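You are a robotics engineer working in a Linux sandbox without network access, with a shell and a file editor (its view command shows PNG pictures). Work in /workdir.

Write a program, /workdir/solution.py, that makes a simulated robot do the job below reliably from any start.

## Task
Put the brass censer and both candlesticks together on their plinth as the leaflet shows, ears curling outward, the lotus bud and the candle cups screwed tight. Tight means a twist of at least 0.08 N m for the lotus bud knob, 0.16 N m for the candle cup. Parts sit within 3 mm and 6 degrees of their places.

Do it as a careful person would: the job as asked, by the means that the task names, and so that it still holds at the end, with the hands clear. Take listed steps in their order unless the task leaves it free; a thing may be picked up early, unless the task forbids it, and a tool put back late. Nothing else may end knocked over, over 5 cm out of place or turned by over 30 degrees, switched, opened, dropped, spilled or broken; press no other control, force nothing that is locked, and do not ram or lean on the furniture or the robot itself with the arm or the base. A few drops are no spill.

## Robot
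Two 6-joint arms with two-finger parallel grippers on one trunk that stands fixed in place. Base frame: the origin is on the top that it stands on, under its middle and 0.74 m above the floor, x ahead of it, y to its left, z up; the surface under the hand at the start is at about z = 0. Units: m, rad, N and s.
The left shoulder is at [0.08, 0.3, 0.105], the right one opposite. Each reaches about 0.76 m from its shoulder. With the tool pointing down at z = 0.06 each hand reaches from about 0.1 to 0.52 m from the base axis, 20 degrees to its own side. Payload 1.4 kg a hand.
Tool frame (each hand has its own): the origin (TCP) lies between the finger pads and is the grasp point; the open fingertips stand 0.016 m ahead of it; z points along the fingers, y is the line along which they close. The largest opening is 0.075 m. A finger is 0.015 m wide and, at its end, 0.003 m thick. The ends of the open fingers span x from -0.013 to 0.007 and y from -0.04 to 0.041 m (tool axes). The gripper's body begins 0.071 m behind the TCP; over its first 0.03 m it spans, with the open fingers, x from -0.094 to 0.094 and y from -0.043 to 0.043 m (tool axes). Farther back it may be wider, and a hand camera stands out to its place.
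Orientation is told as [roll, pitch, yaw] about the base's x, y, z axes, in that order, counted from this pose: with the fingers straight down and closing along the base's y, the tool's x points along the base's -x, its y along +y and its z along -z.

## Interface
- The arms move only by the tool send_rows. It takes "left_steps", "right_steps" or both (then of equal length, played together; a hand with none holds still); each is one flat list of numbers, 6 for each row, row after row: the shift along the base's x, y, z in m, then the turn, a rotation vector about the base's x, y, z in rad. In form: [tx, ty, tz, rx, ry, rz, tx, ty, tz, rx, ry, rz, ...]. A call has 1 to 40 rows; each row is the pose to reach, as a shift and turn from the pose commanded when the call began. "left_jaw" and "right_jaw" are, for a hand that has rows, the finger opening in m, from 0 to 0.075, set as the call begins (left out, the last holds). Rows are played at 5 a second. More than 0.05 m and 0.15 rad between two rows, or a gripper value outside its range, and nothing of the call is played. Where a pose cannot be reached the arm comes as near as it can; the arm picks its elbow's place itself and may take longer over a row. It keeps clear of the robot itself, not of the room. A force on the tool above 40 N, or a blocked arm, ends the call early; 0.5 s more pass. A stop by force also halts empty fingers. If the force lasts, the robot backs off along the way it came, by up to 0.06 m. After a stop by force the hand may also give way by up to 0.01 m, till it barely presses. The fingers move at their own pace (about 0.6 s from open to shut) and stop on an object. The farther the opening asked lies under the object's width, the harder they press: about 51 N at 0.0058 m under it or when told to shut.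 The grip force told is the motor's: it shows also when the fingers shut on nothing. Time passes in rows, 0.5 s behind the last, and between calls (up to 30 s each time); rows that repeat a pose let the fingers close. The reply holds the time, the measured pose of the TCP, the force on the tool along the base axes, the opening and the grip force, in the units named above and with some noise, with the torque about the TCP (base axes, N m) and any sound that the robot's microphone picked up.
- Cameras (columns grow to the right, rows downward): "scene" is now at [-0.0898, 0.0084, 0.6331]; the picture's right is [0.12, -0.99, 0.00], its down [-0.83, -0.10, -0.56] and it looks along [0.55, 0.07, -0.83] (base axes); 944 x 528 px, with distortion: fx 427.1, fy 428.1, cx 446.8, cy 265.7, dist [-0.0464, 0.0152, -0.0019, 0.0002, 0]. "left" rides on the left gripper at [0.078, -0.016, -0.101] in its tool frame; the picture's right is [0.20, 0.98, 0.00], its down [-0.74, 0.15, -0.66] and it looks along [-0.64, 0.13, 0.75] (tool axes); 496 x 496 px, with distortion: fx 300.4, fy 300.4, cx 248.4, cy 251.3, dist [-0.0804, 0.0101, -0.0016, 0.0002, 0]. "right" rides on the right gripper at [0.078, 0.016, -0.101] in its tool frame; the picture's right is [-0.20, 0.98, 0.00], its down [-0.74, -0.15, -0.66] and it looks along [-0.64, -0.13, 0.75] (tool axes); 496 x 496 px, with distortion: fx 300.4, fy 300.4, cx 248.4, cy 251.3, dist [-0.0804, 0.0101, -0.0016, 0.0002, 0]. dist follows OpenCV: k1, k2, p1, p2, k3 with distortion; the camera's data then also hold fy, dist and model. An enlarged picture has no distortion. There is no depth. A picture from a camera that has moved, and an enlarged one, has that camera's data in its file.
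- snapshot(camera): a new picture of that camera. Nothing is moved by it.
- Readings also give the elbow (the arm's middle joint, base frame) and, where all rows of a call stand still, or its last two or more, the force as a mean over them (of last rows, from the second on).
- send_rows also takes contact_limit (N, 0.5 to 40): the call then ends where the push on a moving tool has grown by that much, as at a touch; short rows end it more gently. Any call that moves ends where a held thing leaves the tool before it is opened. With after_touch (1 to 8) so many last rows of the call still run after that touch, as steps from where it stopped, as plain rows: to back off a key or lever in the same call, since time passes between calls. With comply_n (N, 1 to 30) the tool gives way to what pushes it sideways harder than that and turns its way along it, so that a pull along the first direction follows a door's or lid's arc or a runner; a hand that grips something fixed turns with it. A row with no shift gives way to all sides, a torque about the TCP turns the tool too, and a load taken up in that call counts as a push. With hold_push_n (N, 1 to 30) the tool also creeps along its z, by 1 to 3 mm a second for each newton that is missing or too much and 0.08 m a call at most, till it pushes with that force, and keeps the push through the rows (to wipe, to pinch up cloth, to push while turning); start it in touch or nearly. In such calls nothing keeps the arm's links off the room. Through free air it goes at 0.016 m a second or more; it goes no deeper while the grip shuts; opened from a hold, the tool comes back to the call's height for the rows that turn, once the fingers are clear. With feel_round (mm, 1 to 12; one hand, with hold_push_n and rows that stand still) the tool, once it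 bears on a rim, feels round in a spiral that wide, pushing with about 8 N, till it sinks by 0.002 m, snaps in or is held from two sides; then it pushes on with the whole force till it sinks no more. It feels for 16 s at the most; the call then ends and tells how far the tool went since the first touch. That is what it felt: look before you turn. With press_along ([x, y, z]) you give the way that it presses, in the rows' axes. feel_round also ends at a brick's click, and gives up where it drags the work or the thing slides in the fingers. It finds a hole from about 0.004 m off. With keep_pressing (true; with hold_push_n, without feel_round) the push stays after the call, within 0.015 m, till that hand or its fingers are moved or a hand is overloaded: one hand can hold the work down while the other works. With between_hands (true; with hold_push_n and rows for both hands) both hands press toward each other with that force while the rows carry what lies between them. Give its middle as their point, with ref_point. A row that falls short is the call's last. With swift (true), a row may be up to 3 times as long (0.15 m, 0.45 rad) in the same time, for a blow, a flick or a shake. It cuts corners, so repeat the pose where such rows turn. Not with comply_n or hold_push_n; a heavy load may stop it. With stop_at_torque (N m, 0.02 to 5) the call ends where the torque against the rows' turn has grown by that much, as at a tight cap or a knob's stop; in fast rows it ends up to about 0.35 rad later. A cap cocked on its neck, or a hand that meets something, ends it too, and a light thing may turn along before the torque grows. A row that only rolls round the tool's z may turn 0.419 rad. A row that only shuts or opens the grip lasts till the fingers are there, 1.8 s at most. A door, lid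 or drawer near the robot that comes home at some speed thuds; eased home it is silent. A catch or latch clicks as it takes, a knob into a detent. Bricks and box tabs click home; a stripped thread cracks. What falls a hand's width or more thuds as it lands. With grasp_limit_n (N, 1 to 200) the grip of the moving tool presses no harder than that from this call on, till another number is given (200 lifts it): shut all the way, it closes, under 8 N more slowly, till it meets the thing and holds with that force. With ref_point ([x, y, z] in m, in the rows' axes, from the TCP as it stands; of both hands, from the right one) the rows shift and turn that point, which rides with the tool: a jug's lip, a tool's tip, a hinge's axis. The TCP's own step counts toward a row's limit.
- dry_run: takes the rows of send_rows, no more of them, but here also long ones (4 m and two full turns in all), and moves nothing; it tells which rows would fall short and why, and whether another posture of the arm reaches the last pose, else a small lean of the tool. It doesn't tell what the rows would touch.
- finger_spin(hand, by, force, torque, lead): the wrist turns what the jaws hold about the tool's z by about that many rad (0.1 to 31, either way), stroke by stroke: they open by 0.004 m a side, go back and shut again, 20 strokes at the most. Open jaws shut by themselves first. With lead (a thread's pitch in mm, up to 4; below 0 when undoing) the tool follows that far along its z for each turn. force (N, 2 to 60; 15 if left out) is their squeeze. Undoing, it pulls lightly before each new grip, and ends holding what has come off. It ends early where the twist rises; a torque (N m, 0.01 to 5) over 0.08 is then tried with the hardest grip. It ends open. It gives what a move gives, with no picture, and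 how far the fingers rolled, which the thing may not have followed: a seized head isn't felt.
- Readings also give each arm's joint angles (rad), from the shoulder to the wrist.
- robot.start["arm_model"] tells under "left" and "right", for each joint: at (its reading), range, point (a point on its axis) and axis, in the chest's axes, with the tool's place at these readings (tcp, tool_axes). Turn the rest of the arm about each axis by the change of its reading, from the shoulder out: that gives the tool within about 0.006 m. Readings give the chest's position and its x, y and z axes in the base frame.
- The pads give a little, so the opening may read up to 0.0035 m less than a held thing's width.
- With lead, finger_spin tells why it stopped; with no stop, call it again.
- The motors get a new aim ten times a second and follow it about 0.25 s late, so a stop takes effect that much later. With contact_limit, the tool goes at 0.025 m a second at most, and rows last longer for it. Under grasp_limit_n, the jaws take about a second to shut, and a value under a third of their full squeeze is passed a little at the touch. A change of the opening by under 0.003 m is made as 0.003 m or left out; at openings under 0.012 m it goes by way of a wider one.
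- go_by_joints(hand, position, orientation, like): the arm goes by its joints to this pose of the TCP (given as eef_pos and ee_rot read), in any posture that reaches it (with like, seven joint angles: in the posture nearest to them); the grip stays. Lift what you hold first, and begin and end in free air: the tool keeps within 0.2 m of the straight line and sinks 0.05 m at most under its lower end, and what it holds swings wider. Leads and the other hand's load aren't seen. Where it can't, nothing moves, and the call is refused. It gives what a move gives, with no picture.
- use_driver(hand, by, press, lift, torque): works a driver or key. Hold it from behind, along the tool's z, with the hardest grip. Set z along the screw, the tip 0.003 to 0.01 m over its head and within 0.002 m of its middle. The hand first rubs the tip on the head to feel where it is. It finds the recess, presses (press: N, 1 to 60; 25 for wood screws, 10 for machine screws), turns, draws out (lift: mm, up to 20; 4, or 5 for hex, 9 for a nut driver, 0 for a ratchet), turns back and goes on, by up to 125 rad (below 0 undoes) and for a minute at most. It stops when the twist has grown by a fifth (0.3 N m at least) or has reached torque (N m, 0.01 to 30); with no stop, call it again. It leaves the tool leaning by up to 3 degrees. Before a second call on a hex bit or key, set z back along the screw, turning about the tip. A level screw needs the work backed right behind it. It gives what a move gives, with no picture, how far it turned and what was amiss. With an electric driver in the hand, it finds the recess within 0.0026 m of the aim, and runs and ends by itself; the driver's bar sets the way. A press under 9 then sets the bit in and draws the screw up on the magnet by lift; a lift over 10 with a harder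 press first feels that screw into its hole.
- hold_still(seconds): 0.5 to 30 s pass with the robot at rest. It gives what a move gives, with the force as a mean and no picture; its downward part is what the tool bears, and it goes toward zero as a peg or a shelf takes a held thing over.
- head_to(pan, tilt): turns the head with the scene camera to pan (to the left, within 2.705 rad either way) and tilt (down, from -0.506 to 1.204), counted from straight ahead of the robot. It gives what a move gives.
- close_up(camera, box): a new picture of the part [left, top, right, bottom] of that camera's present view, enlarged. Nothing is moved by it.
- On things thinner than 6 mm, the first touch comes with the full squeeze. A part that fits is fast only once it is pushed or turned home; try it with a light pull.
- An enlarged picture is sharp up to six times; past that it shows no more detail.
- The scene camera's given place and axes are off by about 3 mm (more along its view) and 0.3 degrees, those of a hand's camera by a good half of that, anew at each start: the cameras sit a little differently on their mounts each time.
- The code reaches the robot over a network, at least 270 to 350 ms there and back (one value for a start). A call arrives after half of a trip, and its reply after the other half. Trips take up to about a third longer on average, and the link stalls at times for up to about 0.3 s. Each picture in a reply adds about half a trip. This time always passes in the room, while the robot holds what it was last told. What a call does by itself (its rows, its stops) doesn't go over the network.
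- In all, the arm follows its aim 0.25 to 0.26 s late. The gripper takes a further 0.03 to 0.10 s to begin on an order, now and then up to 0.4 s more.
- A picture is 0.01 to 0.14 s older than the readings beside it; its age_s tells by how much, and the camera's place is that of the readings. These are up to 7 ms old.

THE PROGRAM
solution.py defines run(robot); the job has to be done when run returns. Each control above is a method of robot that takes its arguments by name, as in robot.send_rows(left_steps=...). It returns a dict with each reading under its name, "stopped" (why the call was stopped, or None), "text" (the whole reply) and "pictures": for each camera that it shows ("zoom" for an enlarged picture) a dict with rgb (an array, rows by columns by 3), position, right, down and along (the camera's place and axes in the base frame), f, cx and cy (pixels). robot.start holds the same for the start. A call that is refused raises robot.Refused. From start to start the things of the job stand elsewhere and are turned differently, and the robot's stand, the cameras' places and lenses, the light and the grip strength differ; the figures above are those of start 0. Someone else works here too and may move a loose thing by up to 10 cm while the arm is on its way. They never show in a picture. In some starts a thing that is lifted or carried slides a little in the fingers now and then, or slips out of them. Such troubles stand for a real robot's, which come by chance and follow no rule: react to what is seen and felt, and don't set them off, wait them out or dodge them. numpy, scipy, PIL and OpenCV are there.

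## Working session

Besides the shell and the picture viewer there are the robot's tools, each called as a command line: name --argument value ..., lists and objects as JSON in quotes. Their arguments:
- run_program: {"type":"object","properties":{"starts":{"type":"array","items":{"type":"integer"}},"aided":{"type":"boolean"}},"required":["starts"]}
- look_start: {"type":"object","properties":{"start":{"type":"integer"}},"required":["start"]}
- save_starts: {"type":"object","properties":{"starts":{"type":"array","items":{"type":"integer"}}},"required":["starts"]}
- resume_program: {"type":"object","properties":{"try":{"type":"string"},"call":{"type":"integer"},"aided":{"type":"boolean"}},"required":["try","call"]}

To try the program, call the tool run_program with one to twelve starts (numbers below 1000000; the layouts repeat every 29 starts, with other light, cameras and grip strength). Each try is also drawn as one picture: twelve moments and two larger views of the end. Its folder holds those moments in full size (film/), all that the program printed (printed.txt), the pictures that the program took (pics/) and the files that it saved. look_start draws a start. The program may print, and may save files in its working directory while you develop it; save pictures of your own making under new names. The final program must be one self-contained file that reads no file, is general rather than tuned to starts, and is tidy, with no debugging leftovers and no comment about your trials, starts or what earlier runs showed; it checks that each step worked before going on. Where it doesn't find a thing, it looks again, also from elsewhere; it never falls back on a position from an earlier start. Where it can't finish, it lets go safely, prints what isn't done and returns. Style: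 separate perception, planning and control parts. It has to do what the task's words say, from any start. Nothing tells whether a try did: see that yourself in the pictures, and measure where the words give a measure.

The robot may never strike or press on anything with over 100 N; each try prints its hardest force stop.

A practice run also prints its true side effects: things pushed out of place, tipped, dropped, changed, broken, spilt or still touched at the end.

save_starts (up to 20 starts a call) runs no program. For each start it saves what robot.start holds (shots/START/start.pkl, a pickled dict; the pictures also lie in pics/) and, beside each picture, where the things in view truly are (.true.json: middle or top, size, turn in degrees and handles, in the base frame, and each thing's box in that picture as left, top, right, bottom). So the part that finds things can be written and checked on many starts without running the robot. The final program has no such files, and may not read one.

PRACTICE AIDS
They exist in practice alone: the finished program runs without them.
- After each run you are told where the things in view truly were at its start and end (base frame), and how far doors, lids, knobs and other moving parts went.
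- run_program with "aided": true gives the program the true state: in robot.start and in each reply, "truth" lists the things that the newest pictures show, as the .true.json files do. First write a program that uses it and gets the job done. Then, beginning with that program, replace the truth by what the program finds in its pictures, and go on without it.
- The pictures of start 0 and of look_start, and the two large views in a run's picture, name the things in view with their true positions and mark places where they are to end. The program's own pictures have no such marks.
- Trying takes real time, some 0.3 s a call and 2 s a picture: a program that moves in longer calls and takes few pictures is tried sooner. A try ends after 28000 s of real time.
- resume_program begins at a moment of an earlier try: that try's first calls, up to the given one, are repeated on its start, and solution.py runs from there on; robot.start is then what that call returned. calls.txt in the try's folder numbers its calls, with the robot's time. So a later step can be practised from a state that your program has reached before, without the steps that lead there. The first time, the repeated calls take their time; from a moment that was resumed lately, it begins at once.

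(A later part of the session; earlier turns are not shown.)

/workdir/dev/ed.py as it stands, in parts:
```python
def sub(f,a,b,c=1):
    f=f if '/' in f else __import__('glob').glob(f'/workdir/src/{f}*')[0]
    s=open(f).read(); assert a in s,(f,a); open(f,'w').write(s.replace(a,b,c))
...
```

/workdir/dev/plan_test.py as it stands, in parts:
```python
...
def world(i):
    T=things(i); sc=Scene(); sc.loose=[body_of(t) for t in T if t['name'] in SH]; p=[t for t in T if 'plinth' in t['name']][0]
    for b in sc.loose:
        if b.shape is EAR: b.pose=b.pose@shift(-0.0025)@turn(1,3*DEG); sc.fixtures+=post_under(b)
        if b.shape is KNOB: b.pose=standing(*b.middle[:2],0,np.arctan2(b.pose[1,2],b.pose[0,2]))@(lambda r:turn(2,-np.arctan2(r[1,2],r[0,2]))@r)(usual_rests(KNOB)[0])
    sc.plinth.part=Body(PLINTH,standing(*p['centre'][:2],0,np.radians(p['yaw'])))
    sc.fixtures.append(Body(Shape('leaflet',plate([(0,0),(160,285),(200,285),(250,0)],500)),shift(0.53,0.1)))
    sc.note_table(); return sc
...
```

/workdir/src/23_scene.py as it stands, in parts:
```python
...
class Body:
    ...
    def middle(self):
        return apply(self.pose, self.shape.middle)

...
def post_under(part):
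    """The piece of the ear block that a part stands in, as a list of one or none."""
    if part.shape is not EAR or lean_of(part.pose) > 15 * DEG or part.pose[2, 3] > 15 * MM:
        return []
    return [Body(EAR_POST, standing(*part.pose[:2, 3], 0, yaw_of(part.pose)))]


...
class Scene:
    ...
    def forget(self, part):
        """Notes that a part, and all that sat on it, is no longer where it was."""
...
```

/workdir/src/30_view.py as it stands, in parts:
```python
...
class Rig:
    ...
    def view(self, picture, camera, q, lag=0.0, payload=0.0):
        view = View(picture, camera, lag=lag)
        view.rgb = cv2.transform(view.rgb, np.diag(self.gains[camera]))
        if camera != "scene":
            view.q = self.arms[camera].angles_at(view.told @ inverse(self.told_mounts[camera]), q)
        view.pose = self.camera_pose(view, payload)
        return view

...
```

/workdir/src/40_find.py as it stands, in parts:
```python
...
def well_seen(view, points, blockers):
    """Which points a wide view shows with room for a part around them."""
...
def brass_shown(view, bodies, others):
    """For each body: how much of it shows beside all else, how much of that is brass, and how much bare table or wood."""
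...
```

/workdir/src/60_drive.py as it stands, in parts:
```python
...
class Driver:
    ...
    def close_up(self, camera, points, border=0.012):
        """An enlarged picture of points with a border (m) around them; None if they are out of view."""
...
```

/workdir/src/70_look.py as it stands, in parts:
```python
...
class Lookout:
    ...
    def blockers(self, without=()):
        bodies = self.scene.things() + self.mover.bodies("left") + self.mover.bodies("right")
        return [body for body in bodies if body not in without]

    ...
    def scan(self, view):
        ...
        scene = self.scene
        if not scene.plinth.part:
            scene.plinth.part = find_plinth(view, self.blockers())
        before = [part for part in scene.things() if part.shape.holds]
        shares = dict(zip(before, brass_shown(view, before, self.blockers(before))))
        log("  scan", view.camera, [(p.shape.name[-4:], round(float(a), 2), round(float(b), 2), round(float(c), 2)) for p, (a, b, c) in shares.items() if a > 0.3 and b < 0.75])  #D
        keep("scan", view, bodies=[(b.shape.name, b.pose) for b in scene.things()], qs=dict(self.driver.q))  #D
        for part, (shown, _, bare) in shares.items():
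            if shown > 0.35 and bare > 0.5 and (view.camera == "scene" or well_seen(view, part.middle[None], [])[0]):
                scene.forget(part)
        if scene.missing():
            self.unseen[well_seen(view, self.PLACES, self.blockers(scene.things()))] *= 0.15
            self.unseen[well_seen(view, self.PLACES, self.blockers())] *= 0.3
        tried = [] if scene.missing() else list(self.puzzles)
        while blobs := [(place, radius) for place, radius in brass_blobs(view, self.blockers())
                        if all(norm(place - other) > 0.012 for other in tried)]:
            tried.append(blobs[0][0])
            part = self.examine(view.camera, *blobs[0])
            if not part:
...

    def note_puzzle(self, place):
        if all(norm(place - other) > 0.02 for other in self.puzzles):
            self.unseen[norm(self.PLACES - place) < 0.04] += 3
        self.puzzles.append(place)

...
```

```bash
cd /workdir && cat > /tmp/e3.py <<'EOF'
exec(open('/workdir/dev/ed.py').read())
sub('70','''            if shown > 0.35 and bare > 0.5 and (view.camera == "scene" or well_seen(view, part.middle[None], [])[0]):
                scene.forget(part)
''','''            in_view = shown > 0.35 and (view.camera == "scene" or bare > 0.5 and well_seen(view, part.middle[None], [])[0])
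            if in_view and bare > 0.5 and self.is_gone(part, view.camera):
                scene.forget(part)
''')
sub('70','''            in_view = shown > 0.35 and (view.camera == "scene" or bare > 0.5 and well_seen(view, part.middle[None], [])[0])
            if in_view and bare > 0.5 and self.is_gone(part, view.camera):
''','''            if shown > 0.35 and bare > 0.5 and self.is_gone(part, view):
''')
sub('70','''    def note_puzzle(self, place):
''','''    def is_gone(self, part, view):
        """Whether a closer look bears out that there is bare ground where a part stood."""
        if view.camera != "scene" and not well_seen(view, part.middle[None], [])[0]:
            return False
        zoom = self.driver.close_up(view.camera, part.box)
        return zoom is not None and brass_shown(zoom, [part], self.blockers([part]))[0][2] > 0.45

    def note_puzzle(self, place):
''')
sub('/workdir/dev/plan_test.py',"; sc.fixtures+=post_under(b)","")
EOF
python3 /tmp/e3.py; cat dev/plan_test.py; cat src/50_plan.py src/55_grasp.py
```

```text
exec(open('/workdir/dev/fit_test.py').read().split("if __name__")[0])
from off import things
ARMS={s:Arm(s) for s in SIDES}
def world(i):
    T=things(i); sc=Scene(); sc.loose=[body_of(t) for t in T if t['name'] in SH]; p=[t for t in T if 'plinth' in t['name']][0]
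    for b in sc.loose:
        if b.shape is EAR: b.pose=b.pose@shift(-0.0025)@turn(1,3*DEG)
        if b.shape is KNOB: b.pose=standing(*b.middle[:2],0,np.arctan2(b.pose[1,2],b.pose[0,2]))@(lambda r:turn(2,-np.arctan2(r[1,2],r[0,2]))@r)(usual_rests(KNOB)[0])
    sc.plinth.part=Body(PLINTH,standing(*p['centre'][:2],0,np.radians(p['yaw'])))
    sc.fixtures.append(Body(Shape('leaflet',plate([(0,0),(160,285),(200,285),(250,0)],500)),shift(0.53,0.1)))
    sc.note_table(); return sc
import types
def log(*a): pass
def lean_deg(g): return round(np.arccos(-g.pose[2,2])/DEG)
def dry(job,verbose=False):
    sc,pl,ARMS=job.scene,job.planner,job.driver.arms; out=[]; n=0
    while (seats:=sc.pending()) and n<32:
        n+=1; sh=seats[0].shape; nm=sh.name.split()[-1]; t0=time.time()
        def force(seat):
            b=seat.part or next((b for b in sc.loose if b.shape is sh),None) or Body(sh,None); b.pose=seat.pose; sc.fill(seat,b); seat.tight=True
        if seats[0].part: seats[0].tight=True; continue
        if not any(b.shape is sh for b in sc.loose): out.append(nm+'?'); force(seats[0]); continue
        try: m=pl.next_move(seats)
        except Trouble as e: out.append(nm.upper()+'!take'); force(seats[0]); continue
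        g=m.grasp; tag=f"{nm}:{g.side[0]}{lean_deg(g)}/{g.cost:.0f}"
        if m.seat is None: out.append(nm.upper()+'!plan'); force(seats[0]); continue
        sc.forget(m.part); sc.grip=Grip(g.side,m.part,g.hold,inverse(g.pose))
        for k in range(4):
            if sp:=pl.target(m.seat).spin_for(ARMS[g.side],sc.grip): break
            h=pl.handover(sc.grip,m.seat)
            if not h: tag+='!HAND'; continue
            g=h.taking; tag+=f">{g.side[0]}{lean_deg(g)}h{sh.holds.index(g.hold)}/{h.cost:.0f}"; sc.grip=Grip(g.side,m.part,g.hold,inverse(g.pose))
        m.part.pose=m.seat.pose@turn(2,sp[0] if sp else 0); sc.fill(m.seat,m.part)
        if m.seat.base is None: tag+='R'
        if m.seat.twist:
            for P,L in((3,10),(16,5)):
                s=pl.stroke(m.seat,P,L); tag+=f"[{s.grasp.side[0]}{(s.begin-s.end)/DEG:.0f}]" if s else '[NONE]'
            m.seat.tight=True
        if time.time()-t0>6: tag+=f'({time.time()-t0:.0f}s)'
        if verbose or g.cost>6 or '[' in tag or 'R' in tag or '>' in tag or '!' in tag: out.append(tag)
    return ' '.join(out)
if __name__=='__main__':
  for i in map(int,sys.argv[1:]) if sys.argv[1:] else range(29):
    sc=world(i); t0=time.time()
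    job=types.SimpleNamespace(scene=sc,planner=Planner(ARMS,sc,np.random.default_rng(0)),driver=types.SimpleNamespace(arms=ARMS))
    print(i,dry(job),f'{time.time()-t0:.0f}s',flush=True)
# =============================================================================
# Planning: ways that keep clear
# =============================================================================

FAR = 0.04
JOINT_WEIGHTS = np.array([0.35, 0.3, 0.3, 0.18, 0.15, 0.07])
POST_BODY, MOUNTS_BODY = Body(POST, np.eye(4)), Body(MOUNTS, np.eye(4))


def gaps_between(movers, bodies):
    """Least distance from moving groups of points to bodies, for each of n cases; FAR at most.

    A mover is (n poses, cluster, allowance). A body's pose is one pose, or one for each case.
    """
    middles = np.array([apply(poses, cluster[0]) for poses, cluster, _ in movers])
    radii = np.array([cluster[1] for _, cluster, _ in movers])[:, None]
    gaps = np.full(middles.shape[1], FAR)
    for body in bodies:
        back = inverse(body.pose)
        local = np.einsum("...ij,...j->...i", back[..., :3, :3], middles) + back[..., :3, 3]
        near = norm(local - np.clip(local, body.shape.low, body.shape.high)) - radii < gaps
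        for index in np.flatnonzero(near.any(1)):
            poses, (_, _, points), allowance = movers[index]
            cases = np.flatnonzero(near[index] & (gaps > 0))
            relative = (back if back.ndim == 2 else back[cases]) @ poses[cases]
            gaps[cases] = np.minimum(gaps[cases], body.shape.distance(apply(relative, points)).min(1) + allowance)
    return gaps


def hand_movers(side, tools, width):
    """The fingertips, and the rest of the hand, as movers. A narrow slot between the fingers counts as solid."""
    fingers = [(tools @ shift(y=sign * width / 2), FINGERS[sign].clusters) for sign in (-1, 1)]
    slot = [(tools, FINGERS[1].clusters)] * int(width < 15 * MM)
    return ([(poses, clusters[0], 2.5 * MM) for poses, clusters in fingers],
            [(poses, cluster, MM) for poses, clusters in fingers + slot for cluster in clusters[1:]]
            + [(tools, cluster, -MM) for cluster in PALMS[side].clusters])


def clearance(arm, q, width, obstacles, grip=None, brushed=(), floor=0.0):
    """Least gap between the arm (with what it grips) and everything else, for each row of q.

    The fingertips may come near brushed bodies. The hand has to stay above floor. Gaps to the
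    shoulders and upper arms count for less, as the robot keeps a margin there.
    """
    frames = arm.frames(q, arm.true_links)
    tips, hand = hand_movers(arm.side, frames[6], width)
    load = [(frames[6] @ grip.pose, grip.part.shape.clusters[0], 0.0)] if grip else []
    limbs = [(frames[joint], cluster, -4 * MM) for joint in (1, 2, 3) for cluster in LIMBS[joint].clusters]
    stout = [body for body in obstacles if body.shape in LIMBS[:2]]
    to_stout = np.minimum(gaps_between(tips + hand + load, stout + [Body(LIMBS[j], frames[j]) for j in (0, 1)]),
                          gaps_between(tips + hand, [MOUNTS_BODY]))
    gaps = np.min([gaps_between(tips + hand + load + limbs, [POST_BODY] + [b for b in obstacles if b not in stout]),
                   to_stout * abs(to_stout) / FAR, gaps_between(limbs, stout)], 0)
    if brushed:
        gaps = np.minimum(gaps, gaps_between(hand, brushed))
    for movers, level in ((tips + hand + load, floor), (limbs, 0.0)):
        for poses, (middle, radius, points), allowance in movers:
            low = np.flatnonzero(apply(poses, middle)[:, 2] - radius - level < gaps)
            heights = poses[low, 2, :3] @ points.T + poses[low, 2, 3:] - level
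            gaps[low] = np.minimum(gaps[low], heights.min(1, initial=1) + allowance)
    return gaps


class Router:
    """Finds a way for one arm through joint space that keeps clear of obstacles.

    If both ends have the hand above floor, it stays there all the way.
    """

    GAPS = np.array([22, 22, 20, 18, 16, 14, 12, 10, 8, 7]) * MM

    def __init__(self, arm, start, goal, width, obstacles, grip=None, floor=0.0):
        self.arm, self.grip, self.ends = arm, grip, np.array([start, goal])
        floor *= clearance(arm, self.ends, width, [], grip, floor=floor).min() > 0.01
        self.gaps = lambda q: clearance(arm, q, width, obstacles, grip, floor=floor)
        self.end_gaps, self.end_points = self.gaps(self.ends), arm.forward(self.ends)[:, :3, 3]

    def clear(self, q, wanted):
        """Which postures keep the wanted gap; less will do near the two ends."""
        away = norm(self.arm.forward(q)[:, None, :3, 3] - self.end_points)
        roomy = self.gaps(q) >= np.minimum(wanted, (0.8 * self.end_gaps - MM + 0.15 * away).min(1))
        return roomy & (self.arm.margin(q) >= min(0.0, self.arm.margin(self.ends).min()))

    def clear_lines(self, starts, ends, wanted):
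        """Which straight ways are clear; each is tried ever more finely."""
        good, pieces = np.ones(len(starts), bool), 2
        lengths = (abs(ends - starts) * JOINT_WEIGHTS).sum(1)
        while len(live := np.flatnonzero(good & (lengths > 0.007 * pieces))):
            shares = np.arange(1, pieces, 2)[:, None, None] / pieces
            q = starts[live] + shares * (ends - starts)[live]
            good[live] = self.clear(q.reshape(-1, 6), wanted).reshape(q.shape[:2]).all(0)
            pieces *= 2
        return good

    def lengths(self, nodes):
        """Cost of the way between any two postures; tipping a heavy load counts too."""
        lengths = norm((nodes[:, None] - nodes) * JOINT_WEIGHTS) + 0.03
        if self.grip:
            downs = (self.arm.forward(nodes) @ self.grip.pose)[:, 2, :3]
            tipping = np.minimum(norm(downs - downs[0]), norm(downs - downs[1])) * self.grip.part.shape.mass
            lengths += tipping[:, None] + tipping
        return lengths

    def waypoints(self, wildness, reached, rng):
        """Random postures to try; the wilder ones fold the arm, or branch off from those reached so far."""
        count = int(40 * wildness)
        branches = np.concatenate([nodes[rng.integers(0, len(nodes), count // 2)] for nodes in reached])
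        branches += rng.normal(size=branches.shape) * rng.uniform(0.01, 0.08, (len(branches), 1)) / JOINT_WEIGHTS ** 0.8
        q = np.r_[waypoints_between(self.arm, self.ends, 50, wildness, rng), waypoints_near(self.arm, self.ends, 16, rng),
                  folded_waypoints(self.arm, self.ends, count, rng), branches[self.arm.margin(branches) > 0.05]]
        return q

    @staticmethod
    def shortcuts(far, lengths, tried):
        """The untried pairs of postures that promise the shortest way, given how far each is from the two ends."""
        guess = np.where(np.isfinite(far), far, lengths[:2] + 1)
        through = guess[0][:, None] + lengths + guess[1]
        through[tried | (np.isinf(far[0])[:, None] & np.isinf(far[1]))] = np.inf
        order = np.argsort(through, axis=None)[:70]
        return np.unravel_index(order[through.flat[order] < far[0, 1]], through.shape)

    @staticmethod
    def outposts(far, lengths, tried):
        """The nearest untried pairs of postures of which only one has been reached from an end."""
        pairs = []
        for reached in np.isfinite(far):
            steps = np.where(reached[:, None] & ~reached & ~tried, lengths, np.inf)
            pairs += [(steps[:, node].argmin(), node) for node in np.argsort(steps.min(0))[:50] if steps[:, node].min() < np.inf]
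        return np.array(pairs, int).reshape(-1, 2).T

    def route(self, rng):
        """The corners of the way after its start; None if none is found."""
        nodes, good, far = self.ends, np.zeros((2, 2), bool), np.where(np.eye(2), 0, np.inf)
        for index, wanted in enumerate(self.GAPS):
            if index:
                fresh = self.waypoints(min(0.4 * index, 2), [nodes[np.isfinite(row)] for row in far], rng)
                nodes = np.r_[nodes, fresh[self.clear(fresh, wanted)]]
            lengths, good = self.lengths(nodes), np.pad(good, (0, len(nodes) - len(good)))
            tried = good | np.eye(len(nodes), dtype=bool)
            for attempt in range(8):
                far, before = dijkstra(sparse.csr_matrix(lengths * good), indices=[0, 1], return_predecessors=True)
                choose = self.outposts if attempt in (1, 2, 3, 4) and np.isinf(far[0, 1]) else self.shortcuts
                first, second = choose(far, lengths, tried)
                if attempt == 7 or not len(first):
                    break
                tried[first, second] = tried[second, first] = True
                good[first, second] = good[second, first] = self.clear_lines(nodes[first], nodes[second], wanted)
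            if np.isfinite(far[0, 1]):
                route = [before[1, 0]]
                while route[-1] != 1:
                    route.append(before[1, route[-1]])
                return nodes[route]
        return None


def waypoints_near(arm, postures, count, rng):
    """Random postures a little above or behind given ones."""
    tools = arm.forward(postures[rng.integers(0, len(postures), count)])
    tools[:, :3, 3] += (rng.normal(size=(count, 3)) * 0.015 + np.outer(rng.uniform(0, 0.07, count), UP)
                        - tools[:, :3, 2] * rng.uniform(-0.01, 0.05, (count, 1)))
    q = arm.backward(tools)
    return q[arm.margin(q) > 0.02]


def waypoints_between(arm, ends, count, wildness, rng):
    """Random postures, most of them above the ends of a way or above the way itself."""
    share = np.clip(rng.uniform(-0.7, 1.7, (count * 3, 1)), 0, 1)
    tools = arm.forward(ends[0] + share * (ends[1] - ends[0]))
    lift = rng.uniform(0.1, 1, count * 3)
    tools[:, 2, 3] += lift * np.maximum(0.2 + 0.12 * wildness - tools[:, 2, 3], 0.1 * wildness)
    outward = tools[:, :2, 3] - arm.base[:2]
    inward = np.maximum(norm(outward) - 0.22, 0) * np.maximum(rng.uniform(-1, 1, count * 3), 0) * min(2 * wildness, 1)
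    tools[:, :2, 3] += rng.normal(size=(count * 3, 2)) * 0.03 * wildness - unit(outward) * inward[:, None]
    q = arm.backward(tools)
    q[:, 3] = np.minimum(q[:, 3], JOINT_RANGE[3, 1] - 0.12)
    q[:, 3] -= rng.uniform(0, 0.4 * wildness, count * 3) * rng.integers(0, 2, count * 3)
    return q[arm.margin(q) > 0.08][:count]


def folded_waypoints(arm, ends, count, rng):
    """Random postures with the hand drawn in and raised, at headings between those of the ends of a way."""
    q = ends[0] + rng.uniform(-0.1, 1.1, (count * 6, 1)) * (ends[1] - ends[0]) + rng.normal(size=(count * 6, 6)) * 0.15
    q[:, 1:4] = rng.uniform([-1.2, 1.2, 0.5], [0, 2.6, 1.45], (count * 6, 3))
    out = arm.forward(q)[:, :3, 3] - arm.base
    return q[(arm.margin(q) > 0.08) & (norm(out[:, :2]) < 0.24) & (abs(out[:, 2] - 0.13) < 0.08)][:count]


# =============================================================================
# Planning: grasps
# =============================================================================

LEAST_GAP = 4 * MM
JOINT_MARGIN = 0.035
BACK_OFF = 40 * MM
HOVER = 8 * MM
AZIMUTH_STEP = AZIMUTHS[1]


def strain(arm, q, gaps, strict=1.0):
    """A cost that grows as gaps get narrow and joints near their ends."""
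    margin = arm.margin(q)
    cost = (6 * MM / np.maximum(gaps, MM)) ** 2 + 0.04 / np.maximum(margin, 0.01) + 0.1 * q[..., 5] ** 2
    return np.where((gaps >= strict * LEAST_GAP) & (margin >= strict * JOINT_MARGIN), cost, np.inf)


def clockwise(costs, steps):
    """For each azimuth (the last axis), the costs of it and of the next steps clockwise."""
    return np.array([np.roll(costs, step, -1) for step in range(steps + 1)])


class Spot:
    """A pose that a part is taken from or put at, with what each arm can do there.

    The part goes straight up from it by rise. others gives for each side the bodies of the
    other arm. At a seat the part may be turned to any way in which it looks the same, and
    the hand must be able to give a screwed part its first turn. shunned are the hands and tool
    poses with which something went wrong before. strict scales the gaps and margins asked for.
    """

    def __init__(self, shape, pose, rise, things, others, seat=None, part=None, shunned=(), strict=1.0):
        self.shape, self.pose, self.rise, self.seat, self.part = shape, pose, rise, seat, part
        self.shunned, self.strict = shunned, strict
        self.brushed = [body for body in things if body.shape.holds and norm(body.pose[:2, 3] - pose[:2, 3]) < 0.01]
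        self.obstacles = {side: [b for b in things if b not in self.brushed] + others[side] for side in SIDES}
        self.screwed, self.snug = bool(seat and seat.twist), bool(part and post_under(part))
        every = max(1, round(shape.period / AZIMUTH_STEP)) if seat else len(AZIMUTHS)
        self.turns = np.arange(0, len(AZIMUTHS), every)
        self.tables = {}

    def gaps(self, arm, q, hold, opened):
        return clearance(arm, q, hold.opening if opened else hold.width, self.obstacles[arm.side], None,
                         self.brushed + [Body(self.shape, self.pose)] * opened)

    def costs(self, arm, hold, tools, strict=1.0):
        """Cost of taking or leaving the part with each tool pose; inf where it can't be done.

        The shut hand goes straight up, and the open hand backs off along its fingers, at least half the way.
        """
        stages = [(tools, True), (shift(z=self.rise) @ tools, False), (tools @ shift(z=-BACK_OFF / 2), True)]
        stages += [(shift(z=height) @ tools, False) for height in np.arange(0.02, self.rise - 0.005, 0.025)]
        stages += [(tools @ shift(z=-BACK_OFF), True)]
        costs = np.where((tools[:, 2, 2] < -0.2) & (not (self.snug and hold.slanted)), 0.0, np.inf)
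        for poses, _ in stages[:3]:
            live = np.flatnonzero(costs < np.inf)
            costs[live[arm.margin(arm.backward(poses[live])) < -0.1]] = np.inf
        for poses, opened in stages:
            live, own = np.flatnonzero(costs < np.inf), np.full(len(costs), np.inf)
            q = arm.solve(poses[live], rounds=2)
            reached = arm.margin(q) >= 0
            if reached.any():
                own[live[reached]] = strain(arm, q[reached], self.gaps(arm, q[reached], hold, opened), strict)
            costs = np.maximum(costs, np.minimum(own, 3) if poses is stages[-1][0] else own)
        weight = np.cross(self.pose[:3, :3] @ (self.shape.centre - hold.point), self.shape.mass * GRAVITY * UP)
        costs += np.nan_to_num(10 * abs(tools[:, :3, 1] @ weight))
        if self.seat:
            sight = unit(apply(inverse(tools), self.pose[:3, 3]) - LENS * [1, arm.sign, 1]) @ (LENS_AXIS * [1, arm.sign, 1])
            costs += np.nan_to_num(np.arccos(np.minimum(sight, 1)) / (27 * DEG)) ** 6
        for side, tool in self.shunned:
            if side == arm.side:
                apart = norm(tools[:, :3, 3] - tool[:3, 3])
                costs += 1.0 * (apart < 0.04) + 3 * (apart + 0.05 * abs(tools - tool)[:, :3, :3].max((1, 2)) < 0.03)
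        return costs

    def with_first_turn(self, costs):
        """Costs by azimuth, with those of going on clockwise from there if the part is screwed."""
        if not self.screwed:
            return costs
        return np.min([clockwise(costs, steps).max(0) + extra for steps, extra in ((2, 3), (4, 0.4), (7, 0))], 0)

    def table(self, arm):
        """Cost of each grasp, by hold, lean and azimuth."""
        if arm.side not in self.tables:
            costs = np.array([hold.cost + self.costs(arm, hold, (self.pose @ grasps).reshape(-1, 4, 4), self.strict)
                              for hold, grasps in zip(self.shape.holds, self.shape.grasps)])
            costs = self.with_first_turn(costs.reshape(self.shape.grasps.shape[:3]))
            self.tables[arm.side] = (np.min([np.roll(costs, -k, 2) for k in self.turns], 0)
                                     + 0.25 * (LEANS[:, None] - 27 * DEG) ** 2)
        return self.tables[arm.side]

    def grasp(self, side, costs, flat_index):
        index = np.unravel_index(flat_index, costs.shape)
        return Grasp(side, self.shape.holds[index[0]], self.shape.grasps[index], costs[index])

    def grasps(self, arm):
        """All grasps that work here."""
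        costs = self.table(arm)
        return [self.grasp(arm.side, costs, index) for index in np.flatnonzero(np.isfinite(costs))]

    def spin_for(self, arm, grip):
        """The best turn of a gripped part here, and how far the hand can go on clockwise; None if none works."""
        costs = self.costs(arm, grip.hold, self.pose @ turn(2, AZIMUTHS) @ inverse(grip.pose), strict=0.4)
        reach = np.cumprod(np.isfinite(clockwise(costs, 8)), 0).sum(0) - 1
        total = self.with_first_turn(costs)
        best = self.turns[total[self.turns].argmin()]
        return (AZIMUTHS[best], reach[best] * AZIMUTH_STEP) if np.isfinite(total[best]) else None


class Grasp:
    """A way for one hand to grip a part; pose is the tool's in the part's frame."""

    def __init__(self, side, hold, pose, cost=0.0):
        self.side, self.hold, self.pose, self.cost = side, hold, pose, cost


def direct_grasp(arms, source, target):
    """The cheapest grasp that serves at both spots; None if there is none."""
    grasps = []
    for side, arm in arms.items():
        near = max(norm(spot.pose[:2, 3] - arm.base[:2]) for spot in (source, target)) < 0.74
        if near and np.isfinite(source.table(arm)).any():
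            costs = source.table(arm) + target.table(arm)
            grasps.append(source.grasp(side, costs, costs.argmin()))
    return cheapest(grasps)


def cheapest(choices):
    return min((c for c in choices if c and np.isfinite(c.cost)), key=lambda choice: choice.cost, default=None)


class Stroke:
    """A way to turn a seated part: a grasp at azimuth 0, and the azimuths to come in at, begin at and end at."""

    def __init__(self, grasp, entry, begin, end, cost):
        self.grasp, self.entry, self.begin, self.end, self.cost = grasp, entry, begin, end, cost


def best_stroke(arm, spot, press, longest):
    """The best stroke of one arm that can press down with press (N), of longest steps at most."""
    hold, grasps = spot.shape.holds[0], spot.shape.grasps[0]
    tools = (spot.pose @ grasps).reshape(-1, 4, 4)
    q = arm.solve(tools, rounds=2)
    live = np.flatnonzero((arm.margin(q) > 0) & (tools[:, 2, 2] < -0.2))
    if not len(live):
        return None
    q = q[live]
    aims = q + arm.lead(q, np.zeros(3), -press * UP)
    robot = [body for body in spot.obstacles[arm.side] if body.shape.look == "robot"]
    pressable = (arm.margin(aims) > 0.015) & (clearance(arm, aims, hold.width, robot) > 2 * LEAST_GAP)
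    costs = np.full(len(tools), np.inf)
    costs[live] = np.where(pressable, strain(arm, q, spot.gaps(arm, q, hold, True)), np.inf)
    costs, entries = costs.reshape(grasps.shape[:2]), spot.costs(arm, hold, tools).reshape(grasps.shape[:2])
    strokes = []
    for steps in range(2, longest + 1):
        ways_in = clockwise(entries, steps)
        total = clockwise(costs, steps).max(0) + 0.3 * ways_in.min(0) + 2 * LEANS[:, None] ** 2 + 25 / steps
        lean, begin = np.unravel_index(total.argmin(), total.shape)
        azimuths = (begin - np.array([ways_in[:, lean, begin].argmin(), 0, steps])) * AZIMUTH_STEP
        strokes.append(Stroke(Grasp(arm.side, hold, grasps[lean, 0]), *azimuths, total.min()))
    return cheapest(strokes)


class Handover:
    """A part passes from one hand to the other, with the giving tool at a pose in the air."""

    def __init__(self, giving, taking, tool, cost):
        self.giving, self.taking, self.tool, self.cost = giving, taking, tool, cost


def hand_gaps(pairs):
    """Least gaps between two hands at one part, as the second comes in and shuts, and the first leaves."""
    gaps = np.empty(len(pairs))
    for holds in {(a.hold, b.hold) for a, b in pairs}:
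        chosen = [i for i, (a, b) in enumerate(pairs) if (a.hold, b.hold) == holds]
        first, second = (np.array([pairs[i][k].pose for i in chosen]) for k in (0, 1))
        giver, taker = pairs[0][0].side, pairs[0][1].side
        stages = [stage for back in (shift(), shift(z=-BACK_OFF / 2), shift(z=-BACK_OFF))
                  for stage in ((first, holds[0].width, second @ back, holds[1].opening),
                                (first @ back, holds[0].opening, second, holds[1].width))]
        stages += [(first, holds[0].width, second, holds[1].width)]
        gaps[chosen] = np.min([gaps_between(sum(hand_movers(taker, b, b_width), []), hand_bodies(giver, a, a_width))
                               for a, a_width, b, b_width in stages], 0)
    return gaps


def free_grasps(shape, side):
    """All grasps of a part in the air in which only the fingertips come near it."""
    grasps = []
    for hold, poses in zip(shape.holds, shape.grasps):
        poses = poses[:, hold.fits].reshape(-1, 4, 4)
        gaps = np.min([gaps_between(hand_movers(side, poses @ shift(z=-back), hold.opening)[1], [Body(shape, shift())])
                       for back in (0, BACK_OFF / 2)], 0)
        grasps += [Grasp(side, hold, pose, hold.cost + (6 * MM / gap) ** 2) for pose, gap in zip(poses, gaps) if gap > LEAST_GAP]
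    return grasps


def roomy_pairs(givings, takings, room, rng):
    """Some pairs of grasps that leave room (m) between the hands, with their costs; the cheapest first."""
    pairs = list(itertools.product(givings, takings))
    pairs = [pairs[i] for i in rng.permutation(len(pairs))[:1000]]
    return sorted([(a, b, a.cost + b.cost + (10 * MM / gap) ** 2) for (a, b), gap in zip(pairs, hand_gaps(pairs))
                   if gap > room], key=lambda pair: pair[2])


def handovers(arms, givings, takings, things, room, rng):
    """Some handovers that work, from giving grasps to taking ones."""
    pairs = roomy_pairs(givings, takings, room, rng)[:60]
    if not pairs:
        return []
    giver, taker = arms[pairs[0][0].side], arms[pairs[0][1].side]
    q = rng.uniform([0.3, -0.7, 0.9, -0.6, 0.5, -1.8], [1.4, 0.6, 2.4, 1.4, 2.6, 1.8], (30000, 6))
    tools = giver.forward(q)
    q = q[(abs(tools[:, :3, 3] - [0.33, 0, 0.28]) < [0.1, 0.13, 0.06]).all(1) & (tools[:, 2, 2] < 0.2)]
    which = rng.integers(0, len(pairs), len(q))
    tools = giver.frames(q, giver.true_links)[6]
    reaching = tools @ np.array([inverse(a.pose) @ b.pose for a, b, _ in pairs])[which]
    margins = np.min([arm.margin(arm.solve(poses @ shift(z=-back), rounds=1))
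                      for arm, poses in ((giver, tools), (taker, reaching)) for back in (0, BACK_OFF)], 0)
    costs = np.array([cost for _, _, cost in pairs])[which] + 0.3 / np.maximum(margins, 1e-3) + reaching[:, 2, 2]
    kept = [i for i in np.argsort(costs)[:80] if margins[i] > 0.12]
    if not kept:
        return []
    q, other = q[kept], taker.solve(reaching[kept], rounds=2)
    for arm, own, far_arm, far in ((giver, q, taker, other), (taker, other, giver, q)):
        limbs = robot_bodies(far_arm.side, far_arm.frames(far, far_arm.true_links), 0.0)[3:]
        costs[kept] += strain(arm, own, clearance(arm, own, 0.03, things + limbs) / 3)
    return [Handover(*pairs[which[i]][:2], tools[i], costs[i]) for i in kept if np.isfinite(costs[i])]
```

```bash
cd /workdir && cat src/56_planner.py; cat dev/rec.py; cat dev/mk.sh dev/few.py
```

```text
# =============================================================================
# Planning: the next move
# =============================================================================

def parked(arm):
    """Joint angles with the hand out to its side, above all parts."""
    heading = 1.3 * arm.sign
    return arm.backward(tool_pose([*arm.base[:2] + 0.34 * turn(2, heading)[:2, 0], 0.27], heading, 0.7))


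def best_lookout(arm, lens, mount, eye, places, weights, scene, rng):
    """The raised posture in which the head (at eye) and the hand's camera see the most weight of places.

    Returns that weight, the posture, and the middle of what the head sees.
    """
    q = rng.uniform([-2.2, -1.2, 0.8, 0, 0.3, -1.9], [2.2, 0.9, 2.9, 1.45, 2.8, 1.9], (6000, 6))
    tools = arm.forward(q)
    q = q[(abs(tools[:, 2, 3] - scene.floor() - 0.1) < 0.06) & (tools[:, 2, 2] < -0.5) & (tools[:, 0, 3] > 0)]
    q = q[arm.margin(q) > 0.08][:400]
    q = q[clearance(arm, q, WIDE_OPEN, scene.things(), floor=scene.floor()) > 0.025][:150]
    lens, choices = copy.copy(lens), [(0.0, parked(arm), places[weights.argmax()])]
    for angles in q:
        frames = arm.true_frames(angles)
        bodies, lens.pose = robot_bodies(arm.side, frames, WIDE_OPEN), frames[6] @ mount
        by_head = weights * ~hidden(eye, places, bodies, 8 * MM)
        seen = np.maximum(0.7 * by_head, weights * well_seen(lens, places, bodies[3:])).sum()
        choices.append((seen, angles, np.average(places, 0, by_head + 1e-9)))
    return max(choices, key=lambda choice: choice[0])


def best_watch(arm, lens, mount, width, subjects, things, rival, busy, floor, rng):
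    """The posture in which an idle hand's camera best shows some bodies; None if none does.

    It is to look level, and across the sight of the other hand's camera at rival. busy has the
    other arm's bodies in each posture that it is to take; the first is the one to see past.
    """
    point = subjects[0].pose[:3, 3]
    q = rng.uniform([-1.5, -1.0, 0.6, -0.6, 0.3, -1.9], [2.4, 1.3, 2.8, 1.45, 2.8, 1.9], (40000, 6))
    tools = arm.forward(q)
    local, sights = apply(inverse(tools @ mount), point), point - apply(tools, mount[:3, 3])
    merits = (norm(np.cross(unit(sights), unit(point - rival))) * norm(unit(sights)[:, :2])
              / (1 + (norm(sights) / 0.45) ** 4))
    merits *= ((norm(local[:, :2]) < 0.6 * local[:, 2]) & (norm(tools[:, :2, 3] - point[:2]) > 0.13)
               & (tools[:, 2, 3] > 0.1) & (tools[:, 2, 2] < -0.3) & (tools[:, 0, 3] > 0.05) & (arm.margin(q) > 0.08))
    kept = np.argsort(-merits * rng.uniform(0.3, 1, len(q)))[:400]
    kept = kept[merits[kept] > 0]
    kept = kept[clearance(arm, q[kept], width, things + subjects + sum(busy, []), floor=floor) > 0.034][:40]
    choices = [(0.03, None)]
    for index in kept:
        frames = arm.true_frames(q[index])
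        view = lens.zoomed(frames[6] @ mount, point, 0.16)
        others = subjects + things + busy[0] + robot_bodies(arm.side, frames, width)[:3]
        outlines = [Outline(view, body, [other for other in others if other is not body], 120) for body in subjects]
        shares = [min(1.0, 1.4 * len(outline) / outline.whole) for outline in outlines]
        choices.append((merits[index] * shares[0] * shares[1] ** 0.5, q[index]))
    return max(choices, key=lambda choice: choice[0])[1]


class Move:
    """A part is taken with a grasp, to go to a seat; with no seat, to a place where it lies better."""

    def __init__(self, part, grasp, seat, cost=0.0):
        self.part, self.grasp, self.seat, self.cost, self.tries = part, grasp, seat, cost, 0


class Planner:
    """Chooses which part goes next, with which hand and grasp, and by what way."""

    EASY, HARD, DETOUR = 7.0, 13.0, 3.0

    def __init__(self, arms, scene, rng):
        self.arms, self.scene, self.rng, self.shunned = arms, scene, rng, []

    @contextlib.contextmanager
    def trying(self, side, tool):
        """Shuns a hand's tool pose from now on if there is trouble with it."""
        self.shunned.append((side, tool))
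        yield
        self.shunned.pop()

    def spot(self, shape, pose, rise, without=(), **details):
        others = {OTHER[side]: robot_bodies(side, arm.frames(parked(arm)), WIDE_OPEN)
                  for side, arm in self.arms.items()}
        return Spot(shape, pose, rise, self.scene.things(without), others, shunned=self.shunned, **details)

    def source(self, part, strict=1.0):
        spot = self.spot(part.shape, part.pose, 35 * MM, [part], part=part, strict=strict)
        spot.rise = max([spot.rise] + [body.box[:, 2].max() - part.pose[2, 3] + HOVER for body in spot.brushed])
        return spot

    def target(self, seat, without=()):
        return self.spot(seat.shape, seat.pose, seat.entry + HOVER, without, seat=seat)

    def blocks(self, part, seat):
        """Whether a loose part is in the way of what goes into a seat."""
        poses = np.array([seat.raised(height) for height in np.linspace(0, seat.entry + HOVER, 4)])
        return gaps_between([(poses, seat.shape.clusters[0], 0.0)], [part]).min() < 2 * MM

    def next_move(self, seats):
        """The first move toward filling one of the seats, which all take the same shape."""
        parts = [part for part in self.scene.loose if part.shape is seats[0].shape]
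        for part in self.scene.loose:
            if blocked := [seat for seat in seats if self.blocks(part, seat)]:
                parts, seats = [part], [seat for seat in blocked if seat.shape is part.shape]
        if not parts:
            raise Trouble(f"no {seats[0].shape.name} is to be seen")
        sources, target = [self.source(part) for part in parts], functools.cache(self.target)
        pairs = [(source, target(seat, (source.part,) * int(norm(source.pose[:2, 3] - seat.pose[:2, 3]) < 0.16)))
                 for source in sources for seat in seats]
        direct = {pair: direct_grasp(self.arms, *pair) for pair in pairs}
        cost = {(a, b): direct[a, b].cost if direct[a, b] else 20 + 5 * norm(a.pose[:3, 3] - b.pose[:3, 3])
                for a, b in pairs}

        def with_twin(pair):
            return 1.001 * cost[pair] + sum(cost[a, b] for a, b in pairs if a is not pair[0] and b.seat is not pair[1].seat)

        moves = []
        for source, target in sorted(pairs, key=with_twin):
            grasp = direct[source, target]
            moves.append(grasp and Move(source.part, grasp, target.seat, grasp.cost))
            if not grasp or grasp.cost > self.EASY:
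                moves.append(self.by_relay(source, target))
                if not moves[-1] or moves[-1].cost > self.HARD:
                    moves.append(self.by_handover(source, target))
            if (move := cheapest(moves)) and move.cost < self.HARD:
                return move
        move = cheapest(moves + [self.out_of_a_corner(part, seats) for part in parts])
        if not move:
            raise Trouble(f"no hand can get at the {parts[0].shape.name}")
        return move

    def out_of_a_corner(self, part, seats):
        """A move that only sees to getting hold of a part, however narrowly."""
        source = self.source(part, 0.35)
        grasps = [grasp for arm in self.arms.values() for grasp in source.grasps(arm)]
        seat = min(seats, key=lambda seat: norm(seat.pose[:2, 3] - part.pose[:2, 3]), default=None)
        extra = self.HARD * (1 + part.times_taken + source.snug)
        return cheapest([Move(part, grasp, seat, grasp.cost + extra + self.rng.random()) for grasp in grasps])

    def by_relay(self, source, target):
        """A move to a place on the table where the part stands, or lies as now, and can be gripped anew."""
        if source.shape is EAR:
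            return None
        users = [[arm for arm in self.arms.values() if np.isfinite(spot.table(arm)).any()] for spot in (source, target)]
        lying = [rest for rest in source.shape.rests if abs(rest[2, 2] - source.pose[2, 2]) < 0.1 < 1 - abs(rest[2, 2])]
        places, best = self.free_places(source.part, users)[:10] if all(users) else (), None
        for rest, place in itertools.product([np.eye(4)] + lying[:1], places):
            for pose in source.shape.turned(rest, 60 * DEG):
                seat = Seat(source.shape, offset=shift(*place) @ pose)
                first = direct_grasp(self.arms, source, self.target(seat, [source.part]))
                second = first and direct_grasp(self.arms, self.spot(source.shape, seat.pose, 35 * MM, [source.part]),
                                                target)
                if second:
                    best = cheapest([best, Move(source.part, first, seat, first.cost + second.cost + self.DETOUR)])
            if best and best.cost < self.EASY + self.DETOUR:
                break
        return best

    def by_handover(self, source, target):
        """A move that passes the part from hand to hand, once if that will do."""
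        things = self.scene.things([source.part])
        for way in self.pass_once, self.pass_twice, self.pass_twice:
            if handover := cheapest([way(source.grasps(arm), target, things, 2 * LEAST_GAP) for arm in self.arms.values()]):
                return Move(source.part, handover.giving, target.seat, handover.cost + self.DETOUR)
        return None

    def handover(self, grip, seat):
        """The next handover that the gripped part needs to reach a seat; None if repeated draws find none."""
        case = [Grasp(grip.side, grip.hold, inverse(grip.pose))], self.target(seat), self.scene.things(), LEAST_GAP
        return next(filter(None, (way(*case) for way in [self.pass_once] * 3 + [self.pass_twice] * 4)), None)

    def pass_once(self, givings, target, things, room):
        """The best handover from one of a hand's grasps to one that serves at the target."""
        takings = target.grasps(self.arms[OTHER[givings[0].side]]) if givings else []
        return cheapest(handovers(self.arms, givings, takings, things, room, self.rng))

    def pass_twice(self, givings, target, things, room):
        """The best handover after which the part can be handed back in a grasp that serves at the target."""
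        takings = target.grasps(self.arms[givings[0].side]) if givings else []
        if not takings:
            return None
        pairs = roomy_pairs(givings, free_grasps(target.shape, OTHER[givings[0].side]), room, self.rng)
        between = list(dict.fromkeys(taking for _, taking, _ in pairs))
        onward = handovers(self.arms, between, takings, things, 2 * LEAST_GAP, self.rng)
        between = [Grasp(back.giving.side, back.giving.hold, back.giving.pose, back.cost) for back in onward]
        return cheapest(handovers(self.arms, givings, between, things, room, self.rng))

    def free_places(self, part, users):
        """Places on the table with room for a part, well apart; first those handy to an arm of each group."""
        places = level_grid((0.05, 0.52), (-0.7, 0.7), 0.02, 0.0).reshape(-1, 3)
        places = places[(places[:, :2] @ self.scene.table[:, :2].T + self.scene.table[:, 2]).max(1) < 0]
        room = np.min([body.shape.distance(apply(inverse(body.pose), places + 0.015 * UP))
                       for body in self.scene.things([part]) + [POST_BODY]], 0) - part.shape.high[0]
        costs = (0.03 / np.maximum(room, MM)) ** 2
        for arms in users:
            costs += np.min([((norm(places[:, :2] - arm.base[:2]) - 0.35) / 0.15) ** 4 for arm in arms], 0)
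        chosen = []
        for index in np.argsort(costs):
            if room[index] > 0.012 and all(norm(places[index] - other) > 0.05 for other in chosen):
                chosen.append(places[index])
        return chosen

    def place_to_rest(self, grip):
        """A seat on the table where the gripped part can be left: as it stands or lies, or else as it is held."""
        shape, arm = grip.part.shape, self.arms[grip.side]
        places = self.free_places(grip.part, [[arm], [arm], [self.arms[OTHER[grip.side]]]])[:12]
        held = [tool_pose([0, 0, 0], 0, tilt) @ turn(2, roll) @ grip.pose for tilt in (0, 0.5, 1) for roll in (0, 1.5, -1.5)]
        held = [shift(*-apply(pose, shape.centre)[:2], -apply(pose, shape.corners)[:, 2].min()) @ pose for pose in held]
        lying, held = (sorted(rests, key=lambda rest: apply(rest, shape.centre)[2]) for rests in (shape.rests, held))
        rests = lying[:2] + [np.eye(4)] if shape is EAR else [np.eye(4)] + lying[:2]
        for rest, place in itertools.product(rests + held, places):
            for pose in self.rng.permutation(shape.turned(rest, 30 * DEG)):
                seat = Seat(shape, offset=shift(*place) @ pose)
                room = gaps_between([(seat.pose[None], shape.clusters[0], 0.0)], self.scene.things())[0]
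                if room > 0.01 and self.target(seat).spin_for(arm, grip):
                    return seat
        raise Trouble(f"there is no place to set the {shape.name} down")

    def stroke(self, seat, press, longest):
        spot = self.spot(seat.shape, seat.pose, 0.0, [seat.part])
        return cheapest([best_stroke(arm, spot, press, longest) for arm in self.arms.values()])


import pickle, time, traceback
np.set_printoptions(precision=4,suppress=True,linewidth=200)
_LOG=open('log.txt','w')
_REC=None
def log(*a): print(f'[{_REC.n if _REC else 0} {_REC.clock if _REC else 0:.0f}s]',*a,file=_LOG,flush=True)
class Recorder:
    def __init__(s,robot):
        global _REC; _REC=s
        s._r=robot; s.start=robot.start; s.Refused=robot.Refused; s.n=0; s.f=open('rec.pkl','wb'); s.truth=robot.start.get('truth'); s.clock=0
    def __getattr__(s,name):
        def f(**k):
            r=getattr(s._r,name)(**k); s.n+=1; s.clock=r.get('clock',s.clock)
            if r.get('truth'): s.truth=r['truth']
            pickle.dump(dict(n=s.n,name=name,args=k,reply={a:b for a,b in r.items() if a!='pictures'},npic=len(r['pictures'])),s.f); s.f.flush()
            extra=[l for l in r['text'].split('\n') if not l.startswith(('left_','right_','chest','clock','head pan','truth')) and 'joints allow' not in l]
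            if r['stopped'] or (extra and name not in('snapshot','close_up')): log(name,'STOPPED' if r['stopped'] else 'says',r['stopped'],extra)
            return r
        return f
_VF=open('views.pkl','wb')
def keep(tag,view,**k):
    pickle.dump(dict(tag=tag,n=getattr(view,'n',_REC.n),camera=view.camera,pose=view.pose,q=view.q,lag=view.lag,**k),_VF); _VF.flush()
import io
_SHAPES=lambda:{s.name:s for s in list(PARTS)+[PLINTH,EAR_POST,POST]}
class _P(pickle.Pickler):
    def persistent_id(s,o):
        if isinstance(o,Shape) and o.name in _SHAPES(): return ('shape',o.name)
        if isinstance(o,Recorder): return ('robot',)
        if isinstance(o,Hold):
            for sh in PARTS:
                if o in sh.holds: return ('hold',sh.name,sh.holds.index(o))
        if isinstance(o,View): return ('none',)
        if isinstance(o,np.ndarray) and o.ndim==3 and o.dtype==np.uint8: return ('img',o.shape)
class _U(pickle.Unpickler):
    def find_class(s,m,n): return globals()[n] if m=='solution_x' else super().find_class(m,n)
    def persistent_load(s,p): return _SHAPES()[p[1]] if p[0]=='shape' else _SHAPES()[p[1]].holds[p[2]] if p[0]=='hold' else _REC if p[0]=='robot' else np.zeros(p[1],np.uint8) if p[0]=='img' else None
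def checkpoint(o,tag=''):
    import sys,types
    m=sys.modules.setdefault('solution_x',types.ModuleType('solution_x'))
    for k,c in list(globals().items()):
        if isinstance(c,type) and c.__module__==__name__ or isinstance(c,type) and c.__module__=='solution_x': c.__module__='solution_x'; setattr(m,k,c)
    log('CHECKPOINT',_REC.n,tag); f=open(f'ck_{_REC.n}.pkl','wb'); _P(f).dump(o); f.close()
def restore(run,n):
    import glob
    o=_U(open(glob.glob(f'/workdir/runs/{run}')[0]+f'/ck_{n}.pkl','rb')).load(); return o
def mm(step): return (np.array(step)/np.repeat([MM,DEG],3)).round(1)

_view_of=Driver.view_of
def _vo(s,picture,camera):
    v=_view_of(s,picture,camera); v.n=_REC.n; return v
Driver.view_of=_vo
def truth_error(b):
    c=[np.array(t['centre']) for t in _REC.truth or [] if b.shape.name in t['name']]
    if not c: return ''
    e=min((b.middle-p for p in c),key=norm)
    return f'ERR{(e/MM).round(1)}' if norm(e)<0.03 else ''
def log_fit(L,tag,bodies,views,fitted,prior,without,reach):
    d=L.driver; found=fit_bodies.found
    pri=[(([(p.corners,p.look,p.give,p.round) for p in n.pieces] if not isinstance(n,str) else n),p,c) for n,p,c in prior]
    pickle.dump(dict(tag='fit',what=tag,n=_REC.n,views=[(v.n,v.camera,v.pose) for v in views],doubts=[v.doubt for v in views],hands=[b.hand for b in bodies],prior=pri,post=[b.pose for b in bodies],support=[b.support for b in bodies],reach=reach,
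        others=[(b.shape.name,b.pose) for b in L.blockers([*bodies,*without]) if b.shape.look!='robot'],frames={s:d.frames(s) for s in SIDES},widths={s:d.width(s) for s in SIDES},gains=d.rig.gains),_VF); _VF.flush()
    def S(a): return np.array2string(a,separator=' ',max_line_width=200).replace('  ',' ').replace('  ',' ')
    log('  ',tag,' | '.join(f"{b.shape.name[-5:]} {S(mm(difference(b.pose,p[1])))} {b.support:.2f} "+','.join(f'{len(found[k][0])}:{found[k][1].mean():.2f}' for k in found if k[1]==i)+' '+truth_error(b) for i,(b,p) in enumerate(zip(bodies,prior))),
        *[f'cam{S(mm(difference(w.pose,v.pose))[:3])}' for v,w in zip(views,fitted) if v.camera!='scene'])
def after_survey(job):
    sc=job.scene; checkpoint(job,'survey')
    L=[b for b in sc.fixtures if b.shape.name=='leaflet']
    log('LEAFLET',[(b.pose[:3,3].round(3),round(yaw_of(b.pose)/DEG),b.shape.low.round(3),b.shape.high.round(3)) for b in L],'MISSING',[s.name for s in sc.missing()])
    if L and _REC.truth:
        P=apply(L[0].pose,L[0].shape.corners); job.lookout.face(P.mean(0),200); keep('leaflet',job.driver.close_up('scene',P,0.0))
#!/bin/bash
cd /workdir; cat src/[0-8]*.py dev/rec.py "$@" > solution.py; python3 -m py_compile solution.py; date
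Job.TRIES_FOR_A_STEP=9
```

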